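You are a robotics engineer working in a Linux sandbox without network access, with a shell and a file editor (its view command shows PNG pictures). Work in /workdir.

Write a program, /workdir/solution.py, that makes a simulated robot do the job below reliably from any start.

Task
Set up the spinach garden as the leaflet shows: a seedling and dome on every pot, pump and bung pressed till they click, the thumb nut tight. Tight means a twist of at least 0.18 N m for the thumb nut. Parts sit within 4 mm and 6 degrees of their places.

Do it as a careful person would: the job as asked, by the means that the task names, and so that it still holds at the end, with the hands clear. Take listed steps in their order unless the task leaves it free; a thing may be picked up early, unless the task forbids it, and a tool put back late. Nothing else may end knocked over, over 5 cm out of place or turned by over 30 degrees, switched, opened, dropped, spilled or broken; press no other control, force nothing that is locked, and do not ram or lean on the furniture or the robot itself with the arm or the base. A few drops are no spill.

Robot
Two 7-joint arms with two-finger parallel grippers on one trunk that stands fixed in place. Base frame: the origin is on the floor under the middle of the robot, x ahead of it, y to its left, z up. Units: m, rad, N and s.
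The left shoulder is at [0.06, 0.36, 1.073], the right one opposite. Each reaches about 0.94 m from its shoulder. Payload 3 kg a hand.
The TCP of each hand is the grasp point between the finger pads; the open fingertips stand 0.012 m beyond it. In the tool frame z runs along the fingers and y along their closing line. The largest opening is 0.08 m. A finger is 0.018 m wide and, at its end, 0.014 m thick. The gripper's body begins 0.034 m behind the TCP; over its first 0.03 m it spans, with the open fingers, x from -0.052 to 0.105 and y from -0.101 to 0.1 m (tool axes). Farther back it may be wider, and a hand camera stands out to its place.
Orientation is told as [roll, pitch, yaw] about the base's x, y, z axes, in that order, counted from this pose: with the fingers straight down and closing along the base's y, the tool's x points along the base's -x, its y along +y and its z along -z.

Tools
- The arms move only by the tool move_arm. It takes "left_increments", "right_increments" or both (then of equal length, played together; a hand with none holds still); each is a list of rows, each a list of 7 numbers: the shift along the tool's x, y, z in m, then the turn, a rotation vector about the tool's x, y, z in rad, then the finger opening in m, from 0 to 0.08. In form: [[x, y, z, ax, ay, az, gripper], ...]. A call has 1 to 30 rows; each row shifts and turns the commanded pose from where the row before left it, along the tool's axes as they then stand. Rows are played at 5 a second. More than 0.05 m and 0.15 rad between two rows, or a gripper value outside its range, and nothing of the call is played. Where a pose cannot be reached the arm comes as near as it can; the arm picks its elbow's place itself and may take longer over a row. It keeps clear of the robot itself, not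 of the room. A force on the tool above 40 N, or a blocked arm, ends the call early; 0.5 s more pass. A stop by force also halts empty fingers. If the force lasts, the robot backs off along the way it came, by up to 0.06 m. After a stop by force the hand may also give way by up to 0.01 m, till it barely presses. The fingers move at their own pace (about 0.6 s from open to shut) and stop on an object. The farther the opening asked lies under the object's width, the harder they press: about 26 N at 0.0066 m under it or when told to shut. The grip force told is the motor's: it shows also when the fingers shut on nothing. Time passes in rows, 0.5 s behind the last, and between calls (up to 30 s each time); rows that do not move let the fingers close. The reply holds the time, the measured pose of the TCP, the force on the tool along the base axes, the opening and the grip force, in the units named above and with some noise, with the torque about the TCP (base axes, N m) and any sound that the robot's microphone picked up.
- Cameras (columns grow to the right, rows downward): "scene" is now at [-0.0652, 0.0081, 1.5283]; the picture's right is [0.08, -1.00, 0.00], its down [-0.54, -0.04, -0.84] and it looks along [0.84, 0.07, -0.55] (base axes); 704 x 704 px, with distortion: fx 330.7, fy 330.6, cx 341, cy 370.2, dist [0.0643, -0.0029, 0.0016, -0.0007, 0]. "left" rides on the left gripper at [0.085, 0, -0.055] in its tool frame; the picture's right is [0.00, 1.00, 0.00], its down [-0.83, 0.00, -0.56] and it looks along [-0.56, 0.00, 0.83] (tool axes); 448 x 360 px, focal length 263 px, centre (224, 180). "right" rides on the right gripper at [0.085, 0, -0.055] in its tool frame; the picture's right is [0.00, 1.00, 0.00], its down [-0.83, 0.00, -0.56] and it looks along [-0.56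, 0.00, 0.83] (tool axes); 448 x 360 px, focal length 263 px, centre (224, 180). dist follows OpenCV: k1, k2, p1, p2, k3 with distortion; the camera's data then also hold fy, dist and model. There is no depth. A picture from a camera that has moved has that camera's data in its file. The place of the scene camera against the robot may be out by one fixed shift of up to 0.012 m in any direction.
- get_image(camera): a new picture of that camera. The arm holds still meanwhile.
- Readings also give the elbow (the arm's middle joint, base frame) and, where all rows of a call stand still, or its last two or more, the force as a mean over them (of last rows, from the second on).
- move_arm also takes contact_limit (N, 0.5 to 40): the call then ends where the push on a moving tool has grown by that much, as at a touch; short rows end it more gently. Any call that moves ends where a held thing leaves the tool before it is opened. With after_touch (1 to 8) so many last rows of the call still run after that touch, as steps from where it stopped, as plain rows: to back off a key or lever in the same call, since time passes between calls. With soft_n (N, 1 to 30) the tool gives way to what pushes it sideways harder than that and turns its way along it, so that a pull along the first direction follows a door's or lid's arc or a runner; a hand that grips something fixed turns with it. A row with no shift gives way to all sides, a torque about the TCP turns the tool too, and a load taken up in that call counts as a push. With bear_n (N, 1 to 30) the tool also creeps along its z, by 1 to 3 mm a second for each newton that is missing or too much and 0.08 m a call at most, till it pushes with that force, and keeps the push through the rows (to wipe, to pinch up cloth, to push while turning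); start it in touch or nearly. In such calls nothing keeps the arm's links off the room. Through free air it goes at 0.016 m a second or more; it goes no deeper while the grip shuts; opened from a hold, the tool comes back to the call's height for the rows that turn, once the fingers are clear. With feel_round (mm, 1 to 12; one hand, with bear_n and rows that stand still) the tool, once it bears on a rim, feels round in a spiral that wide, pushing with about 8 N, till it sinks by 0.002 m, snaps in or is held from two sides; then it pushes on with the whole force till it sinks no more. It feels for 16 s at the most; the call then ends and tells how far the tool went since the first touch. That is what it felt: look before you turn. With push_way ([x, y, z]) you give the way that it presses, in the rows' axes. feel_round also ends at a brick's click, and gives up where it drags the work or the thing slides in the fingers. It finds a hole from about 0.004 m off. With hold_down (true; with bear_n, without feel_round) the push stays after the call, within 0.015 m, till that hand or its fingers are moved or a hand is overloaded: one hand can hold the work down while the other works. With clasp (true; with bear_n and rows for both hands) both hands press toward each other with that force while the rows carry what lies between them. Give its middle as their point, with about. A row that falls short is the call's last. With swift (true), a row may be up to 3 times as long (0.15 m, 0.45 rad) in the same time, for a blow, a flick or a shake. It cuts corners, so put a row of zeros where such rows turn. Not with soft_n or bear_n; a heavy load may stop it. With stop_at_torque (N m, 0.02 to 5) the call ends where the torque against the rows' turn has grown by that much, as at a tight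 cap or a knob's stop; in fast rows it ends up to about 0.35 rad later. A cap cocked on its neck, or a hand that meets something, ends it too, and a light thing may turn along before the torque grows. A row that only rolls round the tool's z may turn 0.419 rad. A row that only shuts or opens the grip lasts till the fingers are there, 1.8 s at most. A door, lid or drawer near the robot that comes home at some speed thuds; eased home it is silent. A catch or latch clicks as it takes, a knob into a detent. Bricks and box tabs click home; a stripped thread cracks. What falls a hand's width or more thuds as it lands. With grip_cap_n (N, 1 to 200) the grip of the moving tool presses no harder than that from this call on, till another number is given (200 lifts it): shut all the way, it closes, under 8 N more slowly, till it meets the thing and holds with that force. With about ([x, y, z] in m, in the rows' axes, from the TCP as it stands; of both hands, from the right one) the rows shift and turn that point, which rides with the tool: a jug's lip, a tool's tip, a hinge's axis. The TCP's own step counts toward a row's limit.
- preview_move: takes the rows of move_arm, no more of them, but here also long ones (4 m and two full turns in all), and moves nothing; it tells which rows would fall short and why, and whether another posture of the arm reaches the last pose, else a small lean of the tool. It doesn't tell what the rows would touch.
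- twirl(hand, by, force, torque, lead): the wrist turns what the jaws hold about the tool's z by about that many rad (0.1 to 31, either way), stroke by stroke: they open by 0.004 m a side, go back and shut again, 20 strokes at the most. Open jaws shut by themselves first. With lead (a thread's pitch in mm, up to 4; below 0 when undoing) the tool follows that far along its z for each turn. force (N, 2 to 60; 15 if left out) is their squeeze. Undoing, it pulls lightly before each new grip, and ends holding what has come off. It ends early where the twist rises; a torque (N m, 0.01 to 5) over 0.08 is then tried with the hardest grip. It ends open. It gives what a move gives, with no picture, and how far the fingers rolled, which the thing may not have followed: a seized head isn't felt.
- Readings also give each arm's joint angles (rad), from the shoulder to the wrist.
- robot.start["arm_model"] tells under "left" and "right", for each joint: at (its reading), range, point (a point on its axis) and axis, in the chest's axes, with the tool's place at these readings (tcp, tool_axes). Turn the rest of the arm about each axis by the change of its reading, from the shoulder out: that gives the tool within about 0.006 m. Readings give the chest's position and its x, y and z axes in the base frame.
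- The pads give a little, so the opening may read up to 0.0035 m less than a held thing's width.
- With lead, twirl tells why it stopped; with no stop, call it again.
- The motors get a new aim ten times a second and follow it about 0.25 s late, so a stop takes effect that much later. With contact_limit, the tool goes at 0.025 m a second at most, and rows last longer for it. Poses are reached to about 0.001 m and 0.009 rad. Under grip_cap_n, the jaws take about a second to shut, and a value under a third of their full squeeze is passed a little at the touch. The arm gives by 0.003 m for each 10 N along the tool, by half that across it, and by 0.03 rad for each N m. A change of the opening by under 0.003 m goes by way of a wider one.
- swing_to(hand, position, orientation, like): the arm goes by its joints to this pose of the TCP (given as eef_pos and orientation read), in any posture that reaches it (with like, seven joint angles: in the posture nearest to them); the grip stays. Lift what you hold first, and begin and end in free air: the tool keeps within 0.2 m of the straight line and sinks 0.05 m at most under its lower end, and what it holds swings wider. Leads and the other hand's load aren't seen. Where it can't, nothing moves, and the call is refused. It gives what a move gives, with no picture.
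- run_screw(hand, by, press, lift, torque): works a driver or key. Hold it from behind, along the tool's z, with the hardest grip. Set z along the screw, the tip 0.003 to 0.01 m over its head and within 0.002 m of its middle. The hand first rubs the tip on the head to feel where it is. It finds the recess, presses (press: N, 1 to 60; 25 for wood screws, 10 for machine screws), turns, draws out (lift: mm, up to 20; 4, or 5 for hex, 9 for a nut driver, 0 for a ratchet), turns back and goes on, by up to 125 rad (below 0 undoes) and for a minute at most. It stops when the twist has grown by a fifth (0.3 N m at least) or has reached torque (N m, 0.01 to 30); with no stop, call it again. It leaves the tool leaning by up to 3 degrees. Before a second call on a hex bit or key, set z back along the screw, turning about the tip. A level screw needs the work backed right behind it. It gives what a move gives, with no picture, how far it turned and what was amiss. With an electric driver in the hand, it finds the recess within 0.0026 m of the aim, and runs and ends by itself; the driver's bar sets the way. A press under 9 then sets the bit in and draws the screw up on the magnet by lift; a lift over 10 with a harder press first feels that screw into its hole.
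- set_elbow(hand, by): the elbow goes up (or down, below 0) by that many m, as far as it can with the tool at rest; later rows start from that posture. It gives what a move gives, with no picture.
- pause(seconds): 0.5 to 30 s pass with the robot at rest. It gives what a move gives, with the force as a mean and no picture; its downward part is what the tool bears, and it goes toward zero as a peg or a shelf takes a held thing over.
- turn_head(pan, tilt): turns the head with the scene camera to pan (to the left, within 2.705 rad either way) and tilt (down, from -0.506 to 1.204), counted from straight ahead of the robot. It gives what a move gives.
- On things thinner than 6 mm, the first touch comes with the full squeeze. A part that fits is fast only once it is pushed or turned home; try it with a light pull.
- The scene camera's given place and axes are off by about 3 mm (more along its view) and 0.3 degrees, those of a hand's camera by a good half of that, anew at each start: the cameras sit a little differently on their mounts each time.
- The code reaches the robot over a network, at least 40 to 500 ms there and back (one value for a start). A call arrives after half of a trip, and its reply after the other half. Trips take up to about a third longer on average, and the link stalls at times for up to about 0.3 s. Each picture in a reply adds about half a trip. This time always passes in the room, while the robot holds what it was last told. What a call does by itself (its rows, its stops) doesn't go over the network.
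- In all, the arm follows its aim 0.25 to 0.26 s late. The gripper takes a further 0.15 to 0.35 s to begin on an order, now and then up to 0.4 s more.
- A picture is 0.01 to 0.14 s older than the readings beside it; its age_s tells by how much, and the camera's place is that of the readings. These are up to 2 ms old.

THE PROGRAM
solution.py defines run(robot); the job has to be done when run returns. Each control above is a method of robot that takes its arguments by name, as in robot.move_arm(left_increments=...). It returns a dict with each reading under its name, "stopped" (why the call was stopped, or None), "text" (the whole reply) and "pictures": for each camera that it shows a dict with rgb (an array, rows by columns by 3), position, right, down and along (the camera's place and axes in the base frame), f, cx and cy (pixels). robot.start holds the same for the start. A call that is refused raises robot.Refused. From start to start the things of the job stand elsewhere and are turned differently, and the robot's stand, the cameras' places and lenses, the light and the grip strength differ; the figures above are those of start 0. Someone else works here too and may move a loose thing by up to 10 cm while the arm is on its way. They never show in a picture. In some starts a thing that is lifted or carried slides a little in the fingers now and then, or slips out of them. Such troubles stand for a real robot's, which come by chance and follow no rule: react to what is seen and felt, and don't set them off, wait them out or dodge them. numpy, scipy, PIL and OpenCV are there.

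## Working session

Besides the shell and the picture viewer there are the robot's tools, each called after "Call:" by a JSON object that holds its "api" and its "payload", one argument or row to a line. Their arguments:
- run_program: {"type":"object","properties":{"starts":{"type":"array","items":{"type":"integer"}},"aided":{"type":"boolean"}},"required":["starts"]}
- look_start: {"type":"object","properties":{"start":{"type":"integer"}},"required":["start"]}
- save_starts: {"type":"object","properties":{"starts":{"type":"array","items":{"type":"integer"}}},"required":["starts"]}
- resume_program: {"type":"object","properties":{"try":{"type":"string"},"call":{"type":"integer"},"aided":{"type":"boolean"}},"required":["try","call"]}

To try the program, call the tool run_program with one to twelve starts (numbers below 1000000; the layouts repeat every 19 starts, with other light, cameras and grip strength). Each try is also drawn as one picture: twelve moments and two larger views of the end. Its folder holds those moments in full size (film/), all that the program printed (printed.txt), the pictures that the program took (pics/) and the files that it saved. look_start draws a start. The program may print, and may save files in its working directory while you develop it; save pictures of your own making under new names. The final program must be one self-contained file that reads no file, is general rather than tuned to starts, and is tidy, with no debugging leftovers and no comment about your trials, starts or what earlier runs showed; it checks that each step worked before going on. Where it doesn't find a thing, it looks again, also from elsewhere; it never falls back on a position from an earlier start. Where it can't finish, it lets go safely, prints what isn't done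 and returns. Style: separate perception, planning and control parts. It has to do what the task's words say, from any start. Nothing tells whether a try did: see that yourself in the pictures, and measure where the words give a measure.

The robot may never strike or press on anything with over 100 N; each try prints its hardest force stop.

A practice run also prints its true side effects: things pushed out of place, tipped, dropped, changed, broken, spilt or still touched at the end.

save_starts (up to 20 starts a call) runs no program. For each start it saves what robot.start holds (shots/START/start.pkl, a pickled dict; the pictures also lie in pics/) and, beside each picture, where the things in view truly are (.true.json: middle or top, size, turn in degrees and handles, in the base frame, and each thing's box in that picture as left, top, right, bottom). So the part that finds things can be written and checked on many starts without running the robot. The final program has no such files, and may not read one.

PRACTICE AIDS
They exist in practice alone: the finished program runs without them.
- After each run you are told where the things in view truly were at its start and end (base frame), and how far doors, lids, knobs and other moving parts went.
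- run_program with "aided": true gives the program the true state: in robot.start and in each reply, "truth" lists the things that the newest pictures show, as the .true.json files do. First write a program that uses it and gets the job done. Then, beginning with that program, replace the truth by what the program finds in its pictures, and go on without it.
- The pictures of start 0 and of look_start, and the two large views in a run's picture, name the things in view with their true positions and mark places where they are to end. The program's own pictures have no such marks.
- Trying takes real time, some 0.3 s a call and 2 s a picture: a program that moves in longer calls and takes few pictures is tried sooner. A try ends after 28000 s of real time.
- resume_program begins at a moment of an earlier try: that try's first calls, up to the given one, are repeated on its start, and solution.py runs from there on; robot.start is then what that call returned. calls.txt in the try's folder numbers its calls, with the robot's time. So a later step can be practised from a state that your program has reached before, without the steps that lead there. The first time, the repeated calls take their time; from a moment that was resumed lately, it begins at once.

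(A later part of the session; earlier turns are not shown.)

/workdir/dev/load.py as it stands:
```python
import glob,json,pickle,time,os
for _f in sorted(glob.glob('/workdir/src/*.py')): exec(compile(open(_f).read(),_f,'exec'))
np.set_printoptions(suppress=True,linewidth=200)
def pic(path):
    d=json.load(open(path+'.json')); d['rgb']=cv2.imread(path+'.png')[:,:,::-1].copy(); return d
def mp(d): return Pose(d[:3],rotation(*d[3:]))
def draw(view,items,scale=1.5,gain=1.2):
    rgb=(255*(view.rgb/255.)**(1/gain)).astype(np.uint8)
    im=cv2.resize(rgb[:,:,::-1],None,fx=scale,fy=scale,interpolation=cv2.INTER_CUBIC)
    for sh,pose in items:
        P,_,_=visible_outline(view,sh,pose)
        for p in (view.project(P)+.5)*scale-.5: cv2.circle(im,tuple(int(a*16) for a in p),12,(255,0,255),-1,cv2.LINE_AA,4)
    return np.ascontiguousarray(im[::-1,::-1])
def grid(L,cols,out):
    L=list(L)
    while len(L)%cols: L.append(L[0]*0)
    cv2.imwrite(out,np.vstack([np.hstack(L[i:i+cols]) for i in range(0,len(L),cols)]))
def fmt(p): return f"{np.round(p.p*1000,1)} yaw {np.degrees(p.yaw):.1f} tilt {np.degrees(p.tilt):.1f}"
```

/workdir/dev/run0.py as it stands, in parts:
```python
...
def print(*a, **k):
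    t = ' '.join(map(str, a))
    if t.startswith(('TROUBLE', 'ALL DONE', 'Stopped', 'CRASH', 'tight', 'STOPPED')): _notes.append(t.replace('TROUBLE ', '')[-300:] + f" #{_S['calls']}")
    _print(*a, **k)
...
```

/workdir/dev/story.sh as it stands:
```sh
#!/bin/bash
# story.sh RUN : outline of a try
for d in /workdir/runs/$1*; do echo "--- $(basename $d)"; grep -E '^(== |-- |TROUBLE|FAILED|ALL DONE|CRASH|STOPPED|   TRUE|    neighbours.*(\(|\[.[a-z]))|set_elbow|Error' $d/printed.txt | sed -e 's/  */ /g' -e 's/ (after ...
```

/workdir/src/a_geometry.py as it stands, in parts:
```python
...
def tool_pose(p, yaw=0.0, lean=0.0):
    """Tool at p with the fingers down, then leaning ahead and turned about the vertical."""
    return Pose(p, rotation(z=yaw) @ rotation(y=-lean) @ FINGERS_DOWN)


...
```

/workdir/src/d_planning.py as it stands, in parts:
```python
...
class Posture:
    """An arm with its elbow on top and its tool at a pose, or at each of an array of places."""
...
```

```bash
cd /workdir; grep -h "#2 t" runs/038_start[34]/printed.txt | cut -c100-900; ls dev
```

```text
1] w80.2/0.0 ey0.24 q[-0.0, 1.7, 0.4] ['left hand out of reach, approached as far as the arm can: row 9 (row 9: the arm is stretched; short by 0.008 m and 0.0 rad)']
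 w79.8/0.1 ey0.22 q[-0.1, 1.6, 0.9] ['left hand out of reach, approached as far as the arm can: row 10 (row 10: the arm is stretched; short by 0.009 m and 0.0 rad)']
cov.sh
e30.py
e31.py
e32.py
e33.py
e34.py
e35.py
e36.py
e37.py
e38.py
e39.py
e40.py
e41.py
e42.py
e43.py
e44.py
e45.py
e46.py
e47.py
e48.py
e49.py
ed.py
eng.py
f1.py
f2.py
f3.py
f4.py
f5.py
f6.py
hooks.py
lay.pkl
left.pkl
load.py
log.sh
mat.py
pair.py
right.pkl
run0.py
run1.py
run2.py
run3.py
run4.py
run5.py
run6.py
run7.py
run_p.py
run_settle.py
runhand.py
runlean.py
show.py
story.sh
sum.sh
t1.py
t10.py
t11.py
t12.py
t13.py
t14.py
t15.py
t2.py
t3.py
t4.py
t5.py
t6.py
t7.py
t8.py
t9.py
zoom.py
```

```bash
cd /workdir; dev/story.sh 038_start1 170 | head -70; dev/story.sh 038_start2 170
```

```text
--- 038_start1
== pump #11
-- hover #11 [ 0.11 -0. 0. ] z 44 w 9.8 part [ 825.2 -369.9 748. ] y6.5 t0.0 [False, 0, 0]
TROUBLE pump DROPPED at 0.59
-- hover #23 [ 0.11 -0. 0. ] z 44 w 9.8 part [ 824.7 -369.8 748. ] y6.5 t0.0 [False, 0, 0]
-- hunt #27
-- move_tank #29 [581.8 -1.9 740. ] y0.0 t0.0
-- hover #40 [-1.32 0.6 0. ] z 15 w 39.7 part [763. -45.2 754.6] y-75.7 t90.0 [False, 0, 0]
-- set_down #48
-- hover #54 [ 0.79 -0.38 -0. ] z 44 w 9.8 part [821.8 -1.8 740. ] y67.5 t0.0 [False, 0, 0]
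-- hunt #56
-- hover #58 [ 0.79 -0.3 0. ] z 44 w 9.8 part [815.7 -17.1 740. ] y68.0 t0.0 [False, 0, 0]
-- move_tank #65 [641.8 -1.9 740. ] y0.0 t0.0
== deck #84
-- hover #84 [-1.68 0. 0. ] z 22 w 11.4 part [673.5 374.3 756. ] y-6.3 t0.0 [False, 0, 0]
TROUBLE deck DROPPED at 0.93
-- hover #93 [-1.68 -0. 0. ] z 22 w 11.4 part [673.6 373.8 756. ] y-6.3 t0.0 [False, 0, 0]
-- hunt #95
-- hover #97 [-1.55 -0. 0. ] z 22 w 11.4 part [668.3 35.6 816. ] y1.4 t0.0 [False, 0, 0]
== level stick #114
-- hover #114 [ 0.11 -0.15 0. ] z 64 w 18.4 part [ 802.2 -167.2 748. ] y6.5 t0.0 [False, 0, 0]
TROUBLE level stick DROPPED at 0.34
-- hover #123 [ 0.11 -0.15 0. ] z 64 w 18.4 part [ 801.9 -167. 748. ] y6.5 t0.0 [False, 0, 0]
 TRUE level stick [0.792, -0.081, 0.748] -54.0 85
-- hunt #125
 TRUE level stick [0.792, -0.081, 0.748] -54.0 85
-- hover #129 [3.15 0. 0. ] z 32 w 64.5 part [ 792. -114.8 746.4] y92.3 t84.6 [False, 0, 12]
 TRUE level stick [0.792, -0.081, 0.748] -54.0 85
TROUBLE level stick the fingers met something beside it
-- move_tank #134 [581.8 -1.9 740. ] y0.0 t0.0
 TRUE level stick [0.793, -0.082, 0.748] -26.0 85
-- hover #146 [1.56 0. 0. ] z 57 w 18.9 part [ 793. -114.8 746.4] y91.4 t84.6 [False, 0, 0]
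 TRUE level stick [0.793, -0.082, 0.748] -26.0 85
 TRUE level stick [0.792, -0.082, 0.748] -25.0 84
-- set_down #153
-- move_tank #153 [831.8 -1.8 740. ] y0.0 t0.0
 TRUE level stick [0.673, -0.296, 0.834] -23.0 84
-- hover #169 [1.96 0.8 0. ] z 65 w 18.9 part [643.8 -30.9 744.7] y114.5 t84.8 [False, 0, 0]
 TRUE level stick [0.63, -0.001, 0.748] -2.0 85
 TRUE level stick [0.63, -0.001, 0.748] -2.0 84
-- set_down #177
-- hover #181 [1.96 0.8 0. ] z 65 w 18.9 part [643.8 -30.9 744.7] y114.5 t84.8 [False, 0, 0]
 TRUE level stick [0.631, 0.0, 0.748] -3.0 85
 TRUE level stick [0.631, -0.001, 0.748] -3.0 84
-- move_tank #188 [641.8 -1.9 740. ] y0.0 t0.0
 TRUE level stick [0.672, -0.29, 0.855] -75.0 38
 #204 t509.8 r set_elbow {'by': 0.1} p[599.9, 73.4, 909.0] o[-0.002, -0.682, -0.023] F[0.0, -0.9, -1.1] M[-0.02, -0.01, 0.02] w17.7/34.7 ey-0.17 q[-0.9, 0.3, 1.6] ['right
== bung #213
-- hover #213 [ 0.11 -0. 0. ] z 22 w 33.4 part [ 809.8 -234.7 748. ] y6.5 t0.0 [False, 0, 0]
TROUBLE bung DROPPED at 0.19
-- hover #222 [ 0.11 -0. 0. ] z 22 w 33.4 part [ 811.4 -237.3 748. ] y6.5 t0.0 [False, 0, 0]
-- hunt #224
-- hover #226 [ 0.31 0. -0. ] z 22 w 33.4 part [ 821.6 -234. 748. ] y6.5 t0.0 [False, 0, 9]
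TROUBLE bung it does not go in
-- set_down #307
== review #312
-- hover #315 [2.16 0. 0. ] z 22 w 33.4 part [ 809.6 -234.8 748. ] y123.8 t0.0 [False, 0, 5]
-- hunt #317
-- hover #319 [ 0.11 0. -0. ] z 22 w 33.4 part [ 806.5 -234.4 748. ] y6.5 t0.0 [False, 0, 0]
TROUBLE bung it does not go in
-- set_down #399
== review #404
-- hover #407 [ 2.35 -0. -0. ] z 22 w 33.4 part [ 809.6 -234.8 748. ] y134.9 t0.0 [False, 0, 12]
TROUBLE bung it does not go in
-- set_down #487
== review #492
-- hover #495 [2.36 0. 0. ] z 22 w 33.4 part [ 809.6 -234.8 748. ] y134.9 t0.0 [False, 0, 12]
 #505 t1096.1 r set_elbow {'by': 0.1} p[607.0, -77.0, 859.0] o[0.003, 0.007, 0.01] F[-0.6, 0.2, 0.4] M[0.02, 0.01, 0.0] w32.3/34.8 ey-0.19 q[0.4, 0.7, 0.2] ['right hand o
TROUBLE bung it does not go in
-- set_down #577
--- 038_start2
== pump #11
-- hover #11 [ 0.01 0. -0. ] z 44 w 9.8 part [ 817.3 -391.8 748. ] y0.8 t0.0 [False, 0, 0]
TROUBLE pump DROPPED at 0.39
-- hover #23 [ 0.02 -0. -0. ] z 44 w 9.8 part [ 818.2 -390.4 748. ] y1.1 t0.0 [False, 0, 0]
-- hunt #27
 neighbours [('dome 4', [30.0, -5.0])] lost []
-- hover #31 [-1.54 -0.25 0. ] z 15 w 40.1 part [ 797.2 -230.4 757.2] y92.4 t49.1 [False, 0, 15]
-- set_down #39
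-- move_tank #39 [832.8 -3.6 740. ] y0.5 t0.0
-- hover #56 [-1.36 -0. 0. ] z 44 w 9.8 part [632.8 -5.2 740. ] y-89.3 t0.0 [False, 0, 0]
-- move_tank #64 [642.8 -5.2 740. ] y0.5 t0.0
== deck #84
-- hover #84 [-1.55 0. 0. ] z 22 w 11.4 part [666.8 312.9 756. ] y1.1 t0.0 [False, 0, 0]
TROUBLE deck DROPPED at 0.21
-- hover #93 [-1.55 -0. 0. ] z 22 w 11.4 part [666.4 311.4 756. ] y1.0 t0.0 [False, 0, 0]
== level stick #109
-- hover #109 [ 0.01 -0.15 -0. ] z 64 w 18.4 part [ 814.6 -187.8 748. ] y0.8 t0.0 [False, 0, 0]
TROUBLE level stick DROPPED at 0.47
-- hover #118 [ 0.01 -0.15 -0. ] z 64 w 18.4 part [ 815.3 -186.4 748. ] y0.8 t0.0 [False, 0, 0]
 TRUE level stick [0.785, -0.021, 0.748] -148.0 85
-- hunt #120
 TRUE level stick [0.785, -0.021, 0.748] -148.0 85
-- move_tank #124 [582.8 -5.6 740. ] y0.5 t0.0
 TRUE level stick [0.785, -0.021, 0.748] -148.0 85
-- hover #136 [3.53 0.3 0. ] z 32 w 64.4 part [798.5 -52.1 743.9] y112.3 t84.8 [False, 6, 6]
 TRUE level stick [0.785, -0.021, 0.748] -148.0 85
 TRUE level stick [0.788, -0.022, 0.748] -143.0 87
-- set_down #144
-- move_tank #144 [832.8 -3.6 740. ] y0.5 t0.0
 TRUE level stick [0.676, -0.274, 0.836] -115.0 87
 TRUE level stick [0.676, -0.274, 0.836] -114.0 87
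-- hover #160 [-1.57 0.8 -0. ] z 65 w 18.9 part [632.8 26.3 749.2] y-90.0 t90.0 [False, 0, 0]
 TRUE level stick [0.631, -0.003, 0.748] 24.0 85
 TRUE level stick [0.632, -0.003, 0.748] 29.0 84
-- set_down #168
-- hover #176 [ 1.96 0.8 -0. ] z 65 w 18.9 part [644.8 -34.2 744.7] y112.4 t84.8 [False, 0, 0]
 TRUE level stick [0.634, -0.004, 0.748] -125.0 85
 TRUE level stick [0.634, -0.004, 0.749] -113.0 86
-- move_tank #183 [642.8 -5.2 740. ] y0.5 t0.0
 TRUE level stick [0.674, -0.294, 0.854] -96.0 40
 #199 t571.4 r set_elbow {'by': 0.1} p[602.4, 70.1, 909.5] o[-0.006, -0.681, 0.009] F[-0.7, -0.5, -0.2] M[0.02, -0.03, -0.03] w17.2/30.3 ey-0.17 q[-0.8, 0.3, 1.5] ['right
== bung #217
-- hover #217 [ 0.01 0. -0. ] z 22 w 33.4 part [ 815.5 -255.8 748. ] y0.8 t0.0 [False, 0, 0]
TROUBLE bung DROPPED at 0.24
-- hover #226 [ 0.01 0. -0. ] z 22 w 33.4 part [ 815.7 -254.4 748. ] y0.8 t0.0 [False, 0, 0]
-- hunt #228
-- hover #232 [ 0.4 -0.12 0.18] z 22 w 33.4 part [ 804.7 -208.1 749.9] y0.8 t12.5 [False, 0, 8]
 TRUE filler bung [0.805, -0.209, 0.762] -84.0 35
 TRUE filler bung [0.609, -0.082, 0.846] -107.0 23
 TRUE filler bung [0.608, -0.081, 0.84] -107.0 20
 TRUE filler bung [0.609, -0.082, 0.838] -108.0 18
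 TRUE planting deck [0.645, -0.003, 0.831] -90.0 5
 TRUE level stick [0.608, 0.069, 0.801] 160.0 5
 TRUE planting deck [0.645, -0.006, 0.83] -91.0 4
 TRUE level stick [0.607, 0.068, 0.802] 164.0 4
 TRUE filler bung [0.606, -0.081, 0.838] -112.0 7
 TRUE planting deck [0.644, -0.006, 0.831] -91.0 5
 TRUE level stick [0.605, 0.068, 0.806] 164.0 5
 TRUE planting deck [0.645, -0.006, 0.831] -91.0 5
 TRUE level stick [0.606, 0.068, 0.806] 164.0 5
 TRUE planting deck [0.644, -0.006, 0.83] -91.0 4
 TRUE level stick [0.605, 0.068, 0.805] 164.0 4
 TRUE planting deck [0.645, -0.007, 0.831] -91.0 5
 TRUE level stick [0.606, 0.067, 0.806] 164.0 5
 TRUE planting deck [0.646, -0.006, 0.831] -91.0 5
 TRUE level stick [0.607, 0.068, 0.806] 163.0 5
 TRUE planting deck [0.646, -0.005, 0.829] -91.0 4
 TRUE level stick [0.607, 0.068, 0.804] 164.0 4
 TRUE filler bung [0.607, -0.082, 0.843] -112.0 17
 TRUE filler bung [0.605, -0.083, 0.842] -111.0 16
 TRUE filler bung [0.606, -0.083, 0.842] -111.0 17
 TRUE filler bung [0.605, -0.084, 0.841] -111.0 16
TROUBLE bung it does not go in
-- set_down #312
== pot 1 #341
STOPPED as asked
```

```bash
cd /workdir/dev; cat show.py; python3 show.py 038_start1 3 1.3 224 226 228 232 236 317; grep -n -A40 '^== bung' ../runs/038_start1/printed.txt | sed -e 's/  */ /g' | cut -c1-170 | tail -32
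```

```text
# show.py rundir cols scale tags...  -> tmp/a.png with the logged fits drawn
from load import *
import sys
run=sys.argv[1]; cols=int(sys.argv[2]); sc=float(sys.argv[3]); L=[]
SH={v.name:v for v in list(globals().values()) if isinstance(v,Shape)}
def loadv(f):
    d=pic(f); return d,View(d,d['opening'],Pose(d['mount'][0],np.array(d['mount'][1])))
if __name__=='__main__':
  fs=sorted(glob.glob(f'/workdir/runs/{run}*/v*.json'))
  for f in fs:
    n=int(os.path.basename(f)[1:-6]); ok=not sys.argv[4:]
    for a in sys.argv[4:]:
        lo,_,hi=a.partition('-'); ok|=int(lo)<=n<=int(hi or lo)
    if not ok: continue
    d,v=loadv(f[:-5]); last={}
    for x in d['fits']: last[x[0]]=x
    im=draw(v,[(SH[x[0]],Pose(x[1],np.array(x[2]))) for x in last.values() if x[0] in SH and not os.environ.get('RAW')],sc)
    cv2.putText(im,os.path.basename(f)[:-5],(3,12),0,.45,(0,255,255),1); L.append(im)
  grid(L,cols,'/workdir/tmp/a.png')
400- fit bung: [ 813.9 -236.7 747.5] y6.6 t2.4 d[ 2.4 0.4 -0.4] m0.64 v0.29
401- #220 t543.7 r 2 p[811.5, -237.2, 784.1] o[0.0, 0.005, 0.11] F[0.3, 0.2, -0.7] M[0.03, 0.0, 0.01] w32.5/34.9 ey-0.28 q[0.2, 0.9, -0.0] 
402- #221 t546.5 r 9 p[811.5, -182.1, 856.8] o[0.0, 0.0, 0.11] F[-0.06, 0.42, -0.17] M[-0.02, -0.02, -0.02] w47.9/0.0 ey-0.27 q[0.2, 1.1, 0.0] 
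403-TROUBLE bung DROPPED at 0.19
404- #222 t547.8 r 2 p[811.3, -182.4, 899.1] o[0.0, 0.002, 0.11] F[-0.6, -1.1, -0.5] M[0.02, 0.05, 0.02] w47.9/0.0 ey-0.27 q[0.2, 1.1, 0.0] 
405--- hover #222 [ 0.11 -0. 0. ] z 22 w 33.4 part [ 811.4 -237.3 748. ] y6.5 t0.0 [False, 0, 0]
406- #223 t550.3 r 8 p[810.7, -237.0, 825.0] o[0.0, 0.0, 0.11] F[0.19, 0.19, -0.21] M[-0.01, 0.02, 0.01] w47.9/0.0 ey-0.28 q[0.2, 1.0, -0.0] 
407- #224 look v224r tool-reading [-0.22 -0.03 -0. ] [-0.2 0. 0.6]
408- fit bung: [ 811.5 -235.9 748. ] y6.5 t0.0 d[ 0.1 1.5 -0. ] m0.37 v1.00
409- search r7 0.1s bung: [ 818.5 -235. 748. ] y6.5 t0.0 d[ 7.1 2.4 -0. ] m0.45 v1.00
410--- hunt #224
411- #225 t554.2 r 12 p[694.4, -210.0, 1001.0] o[0.003, 0.002, 0.005] F[-0.64, 0.15, -0.16] M[0.0, 0.02, 0.03] w79.9/0.1 ey-0.29 q[0.1, 1.0, 0.1] 
412- #226 look v226r tool-reading [-0.2 -0.02 -0.15] [ 0.7 -0.2 0.6]
413- neighbours [] lost []
414- search r180 0.3s bung: [ 821.6 -234. 748. ] y6.5 t0.0 d[ 10.2 -24.3 -12. ] m0.99 v1.00
415- fallen1 bung: [ 821.6 -234. 748. ] y6.5 t0.0 d[-0. -0. -0.] m0.99 v1.00
416- fallen1 bung: [ 821.6 -234. 748. ] y6.5 t0.0 d[ 6.6 -0.7 -0. ] m0.99 v1.00
417--- hover #226 [ 0.31 0. -0. ] z 22 w 33.4 part [ 821.6 -234. 748. ] y6.5 t0.0 [False, 0, 9]
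418- #227 t559.1 r 12 p[822.4, -235.2, 825.4] o[-0.002, -0.002, 0.309] F[0.04, 0.0, -0.54] M[-0.01, 0.02, -0.03] w47.7/0.0 ey-0.29 q[0.2, 1.0, -0.2] 
419- #228 look v228r tool-reading [-0.36 0.09 -0.19] [-0.2 -0.5 0.3]
420- fit bung: [ 821.6 -234.8 748. ] y6.5 t0.0 d[-0. -0.8 -0. ] m0.58 v1.00
421- search r7 0.1s bung: [ 821.6 -234.8 748. ] y6.5 t0.0 d[-0. -0.8 -0. ] m0.57 v1.00
422- fallen2 bung: [ 824.9 -234.5 742.8] y6.5 t1.0 d[ 3.3 -0.5 -5.2] m0.93 v0.96
423- #229 t561.0 r 2 p[826.3, -234.3, 797.2] o[-0.01, 0.0, 0.309] F[0.5, 0.2, 0.4] M[-0.02, 0.0, -0.01] w47.7/0.0 ey-0.29 q[0.2, 1.0, -0.2] 
424- #230 t563.7 r 9 {'contact_limit': 3.0} p[824.7, -234.2, 763.1] o[-0.019, 0.0, 0.309] F[0.1, -0.1, 0.3] M[0.01, -0.01, -0.02] w47.7/0.0 ey-0.29 q[0.2, 1.0, -0.2] 
425- #231 t564.8 r 1 p[825.5, -234.1, 765.0] o[-0.019, 0.0, 0.309] F[0.2, 0.4, 0.3] M[0.01, 0.03, 0.0] w47.7/0.2 ey-0.29 q[0.2, 1.0, -0.2] 
426- #232 t566.8 r 1 {'grip_cap_n': 200} p[825.6, -233.8, 765.2] o[-0.019, 0.0, 0.309] F[-0.1, 0.1, -0.28] M[-0.01, -0.02, -0.01] w32.6/34.6 ey-0.29 q[0.2, 1.0, -0.2] 
427- #233 look v233r tool-reading [-0.14 -0.19 -0.12] [-0.1 -1. -0.3]
428- fit bung: [ 824.4 -234.6 743.9] y6.5 t1.4 d[-0.3 0.1 1.2] m0.53 v0.48
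429- #234 t568.5 r 2 p[825.4, -233.6, 779.8] o[-0.019, 0.0, 0.309] F[0.0, 0.1, -0.1] M[-0.02, 0.0, 0.02] w32.6/35.3 ey-0.29 q[0.2, 1.0, -0.2] 
430- #235 t573.4 r 19 p[606.5, -78.6, 857.9] o[-0.002, 0.002, 0.009] F[-0.33, -0.13, -0.23] M[-0.03, 0.01, 0.0] w32.5/34.4 ey-0.22 q[0.2, 0.7, 0.3] 
431- #236 look v236r tool-reading [-0.35 0.17 -0.17] [-0.6 -1.2 0.6]
```

View /workdir/tmp/a.png

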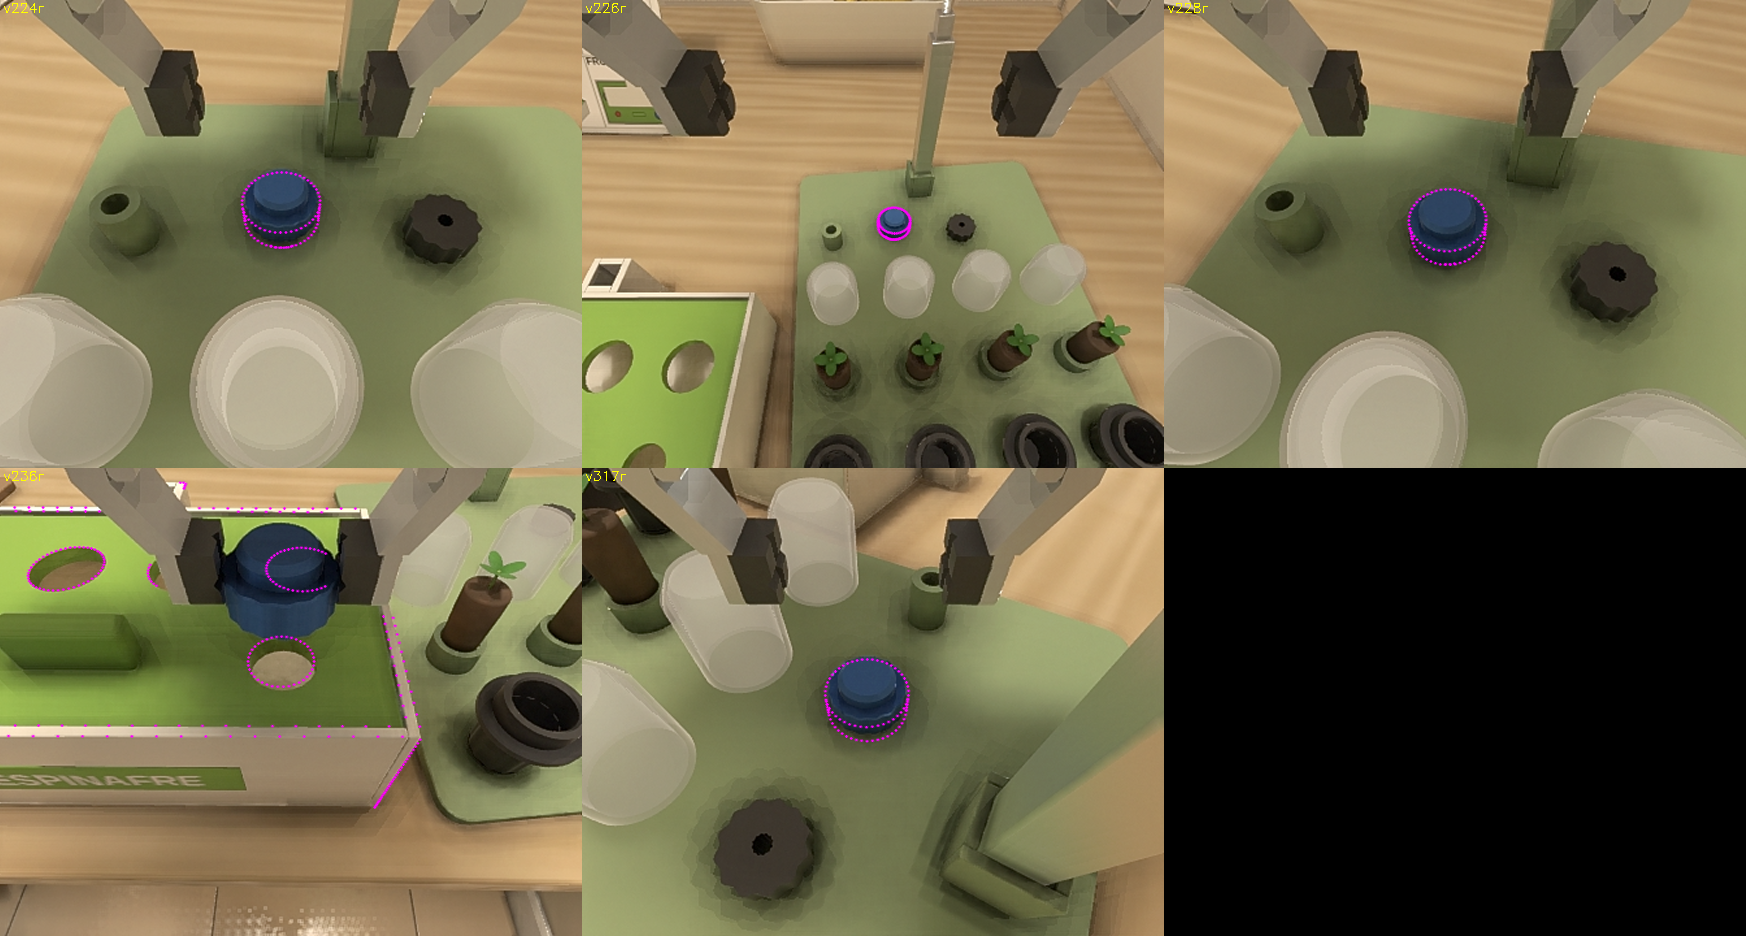

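```bash
cd /workdir/dev; cat load.py ed.py t13.py cov.sh | head -150; python3 - <<'E'
from load import *
for p,y,l in (((.7693,.0477,1.081),-.009,0),((.7629,.0139,1.0857),.469,.08)):
    print(Posture('left',tool_pose(p,y,l)).stretch)
E
```

```text
import glob,json,pickle,time,os
for _f in sorted(glob.glob('/workdir/src/*.py')): exec(compile(open(_f).read(),_f,'exec'))
np.set_printoptions(suppress=True,linewidth=200)
def pic(path):
    d=json.load(open(path+'.json')); d['rgb']=cv2.imread(path+'.png')[:,:,::-1].copy(); return d
def mp(d): return Pose(d[:3],rotation(*d[3:]))
def draw(view,items,scale=1.5,gain=1.2):
    rgb=(255*(view.rgb/255.)**(1/gain)).astype(np.uint8)
    im=cv2.resize(rgb[:,:,::-1],None,fx=scale,fy=scale,interpolation=cv2.INTER_CUBIC)
    for sh,pose in items:
        P,_,_=visible_outline(view,sh,pose)
        for p in (view.project(P)+.5)*scale-.5: cv2.circle(im,tuple(int(a*16) for a in p),12,(255,0,255),-1,cv2.LINE_AA,4)
    return np.ascontiguousarray(im[::-1,::-1])
def grid(L,cols,out):
    L=list(L)
    while len(L)%cols: L.append(L[0]*0)
    cv2.imwrite(out,np.vstack([np.hstack(L[i:i+cols]) for i in range(0,len(L),cols)]))
def fmt(p): return f"{np.round(p.p*1000,1)} yaw {np.degrees(p.yaw):.1f} tilt {np.degrees(p.tilt):.1f}"
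def sub(f,a,b):
    f='/workdir/src/'+f; s=open(f).read(); assert s.count(a)==1,(f,s.count(a),a); open(f,'w').write(s.replace(a,b))
def between(f,a,b,new):
    f='/workdir/src/'+f; s=open(f).read(); i=s.index(a); j=s.index(b,i) if b else len(s); open(f,'w').write(s[:i]+new+s[j:])
from load import *
P=pickle.load(open('/workdir/runs/034_start0/hand.pkl','rb'));L=[]
for p in P:
    T=Pose(*p['tool']);R=np.array([p[k] for k in('right','down','along')]);K=np.array([[p['f'],0,p['cx']-.5],[0,p.get('fy',p['f']),p['cy']-.5],[0,0,1]])
    pr=lambda X: cv2.projectPoints((np.array(X)-p['position'])@R.T,np.zeros(3),np.zeros(3),K,np.array(p['dist']))[0][:,0]
    c=pr([T@(0,0,-.08)])[0].astype(int);S=4.5;h=100
    im=cv2.resize(p['rgb'][c[1]-h:c[1]+h,c[0]-h:c[0]+h,::-1],None,fx=S,fy=S,interpolation=cv2.INTER_CUBIC)
    eye=T.inverse()@np.array(p['position'])
    # grid in the tool plane that faces the camera
    ax=1 if abs(eye[0])>abs(eye[1]) else 0
    for u in range(-120,121,20):
        for z in range(-200,21,20):
            X=np.zeros(3);X[ax]=u;X[2]=z;q=(pr([T@(X*MM)])[0]-c+h+.5)*S
            cv2.circle(im,tuple(int(a) for a in q),3 if u%100==0 and z%100==0 else 1,(0,0,255),-1)
    L.append(im);print(eye)
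grid(L,2,'/workdir/tmp/a.png')
#!/bin/bash
# cov.sh N [names]
cd /workdir/dev; (timeout 560 python3 t14.py 1 $1 $2 > ../tmp/c1.txt &  timeout 560 python3 t14.py 2 $1 $2 > ../tmp/c2.txt; wait); sort ../tmp/c1.txt ../tmp/c2.txt > ../tmp/c.txt
awk '{c[$1" "$2]++; k[$1]; t++; if($2~/^ok/) g++} END{for(p in k){s=p":"; n=asorti(c,o); for(i=1;i<=n;i++){split(o[i],a," "); if(a[1]==p) s=s" "a[2]"="c[o[i]]}; print s}; print g"/"t}' ../tmp/c.txt 2>/dev/null || cut -d' ' -f1,2 ../tmp/c.txt | uniq -c | awk '{s[$2]=s[$2]" "$3"="$1; t+=$1; if($3~/^ok/) g+=$1} END{for(p in s) print p":"s[p]; print g"/"t}'
0.7198647990139067
0.7186470771953354
```

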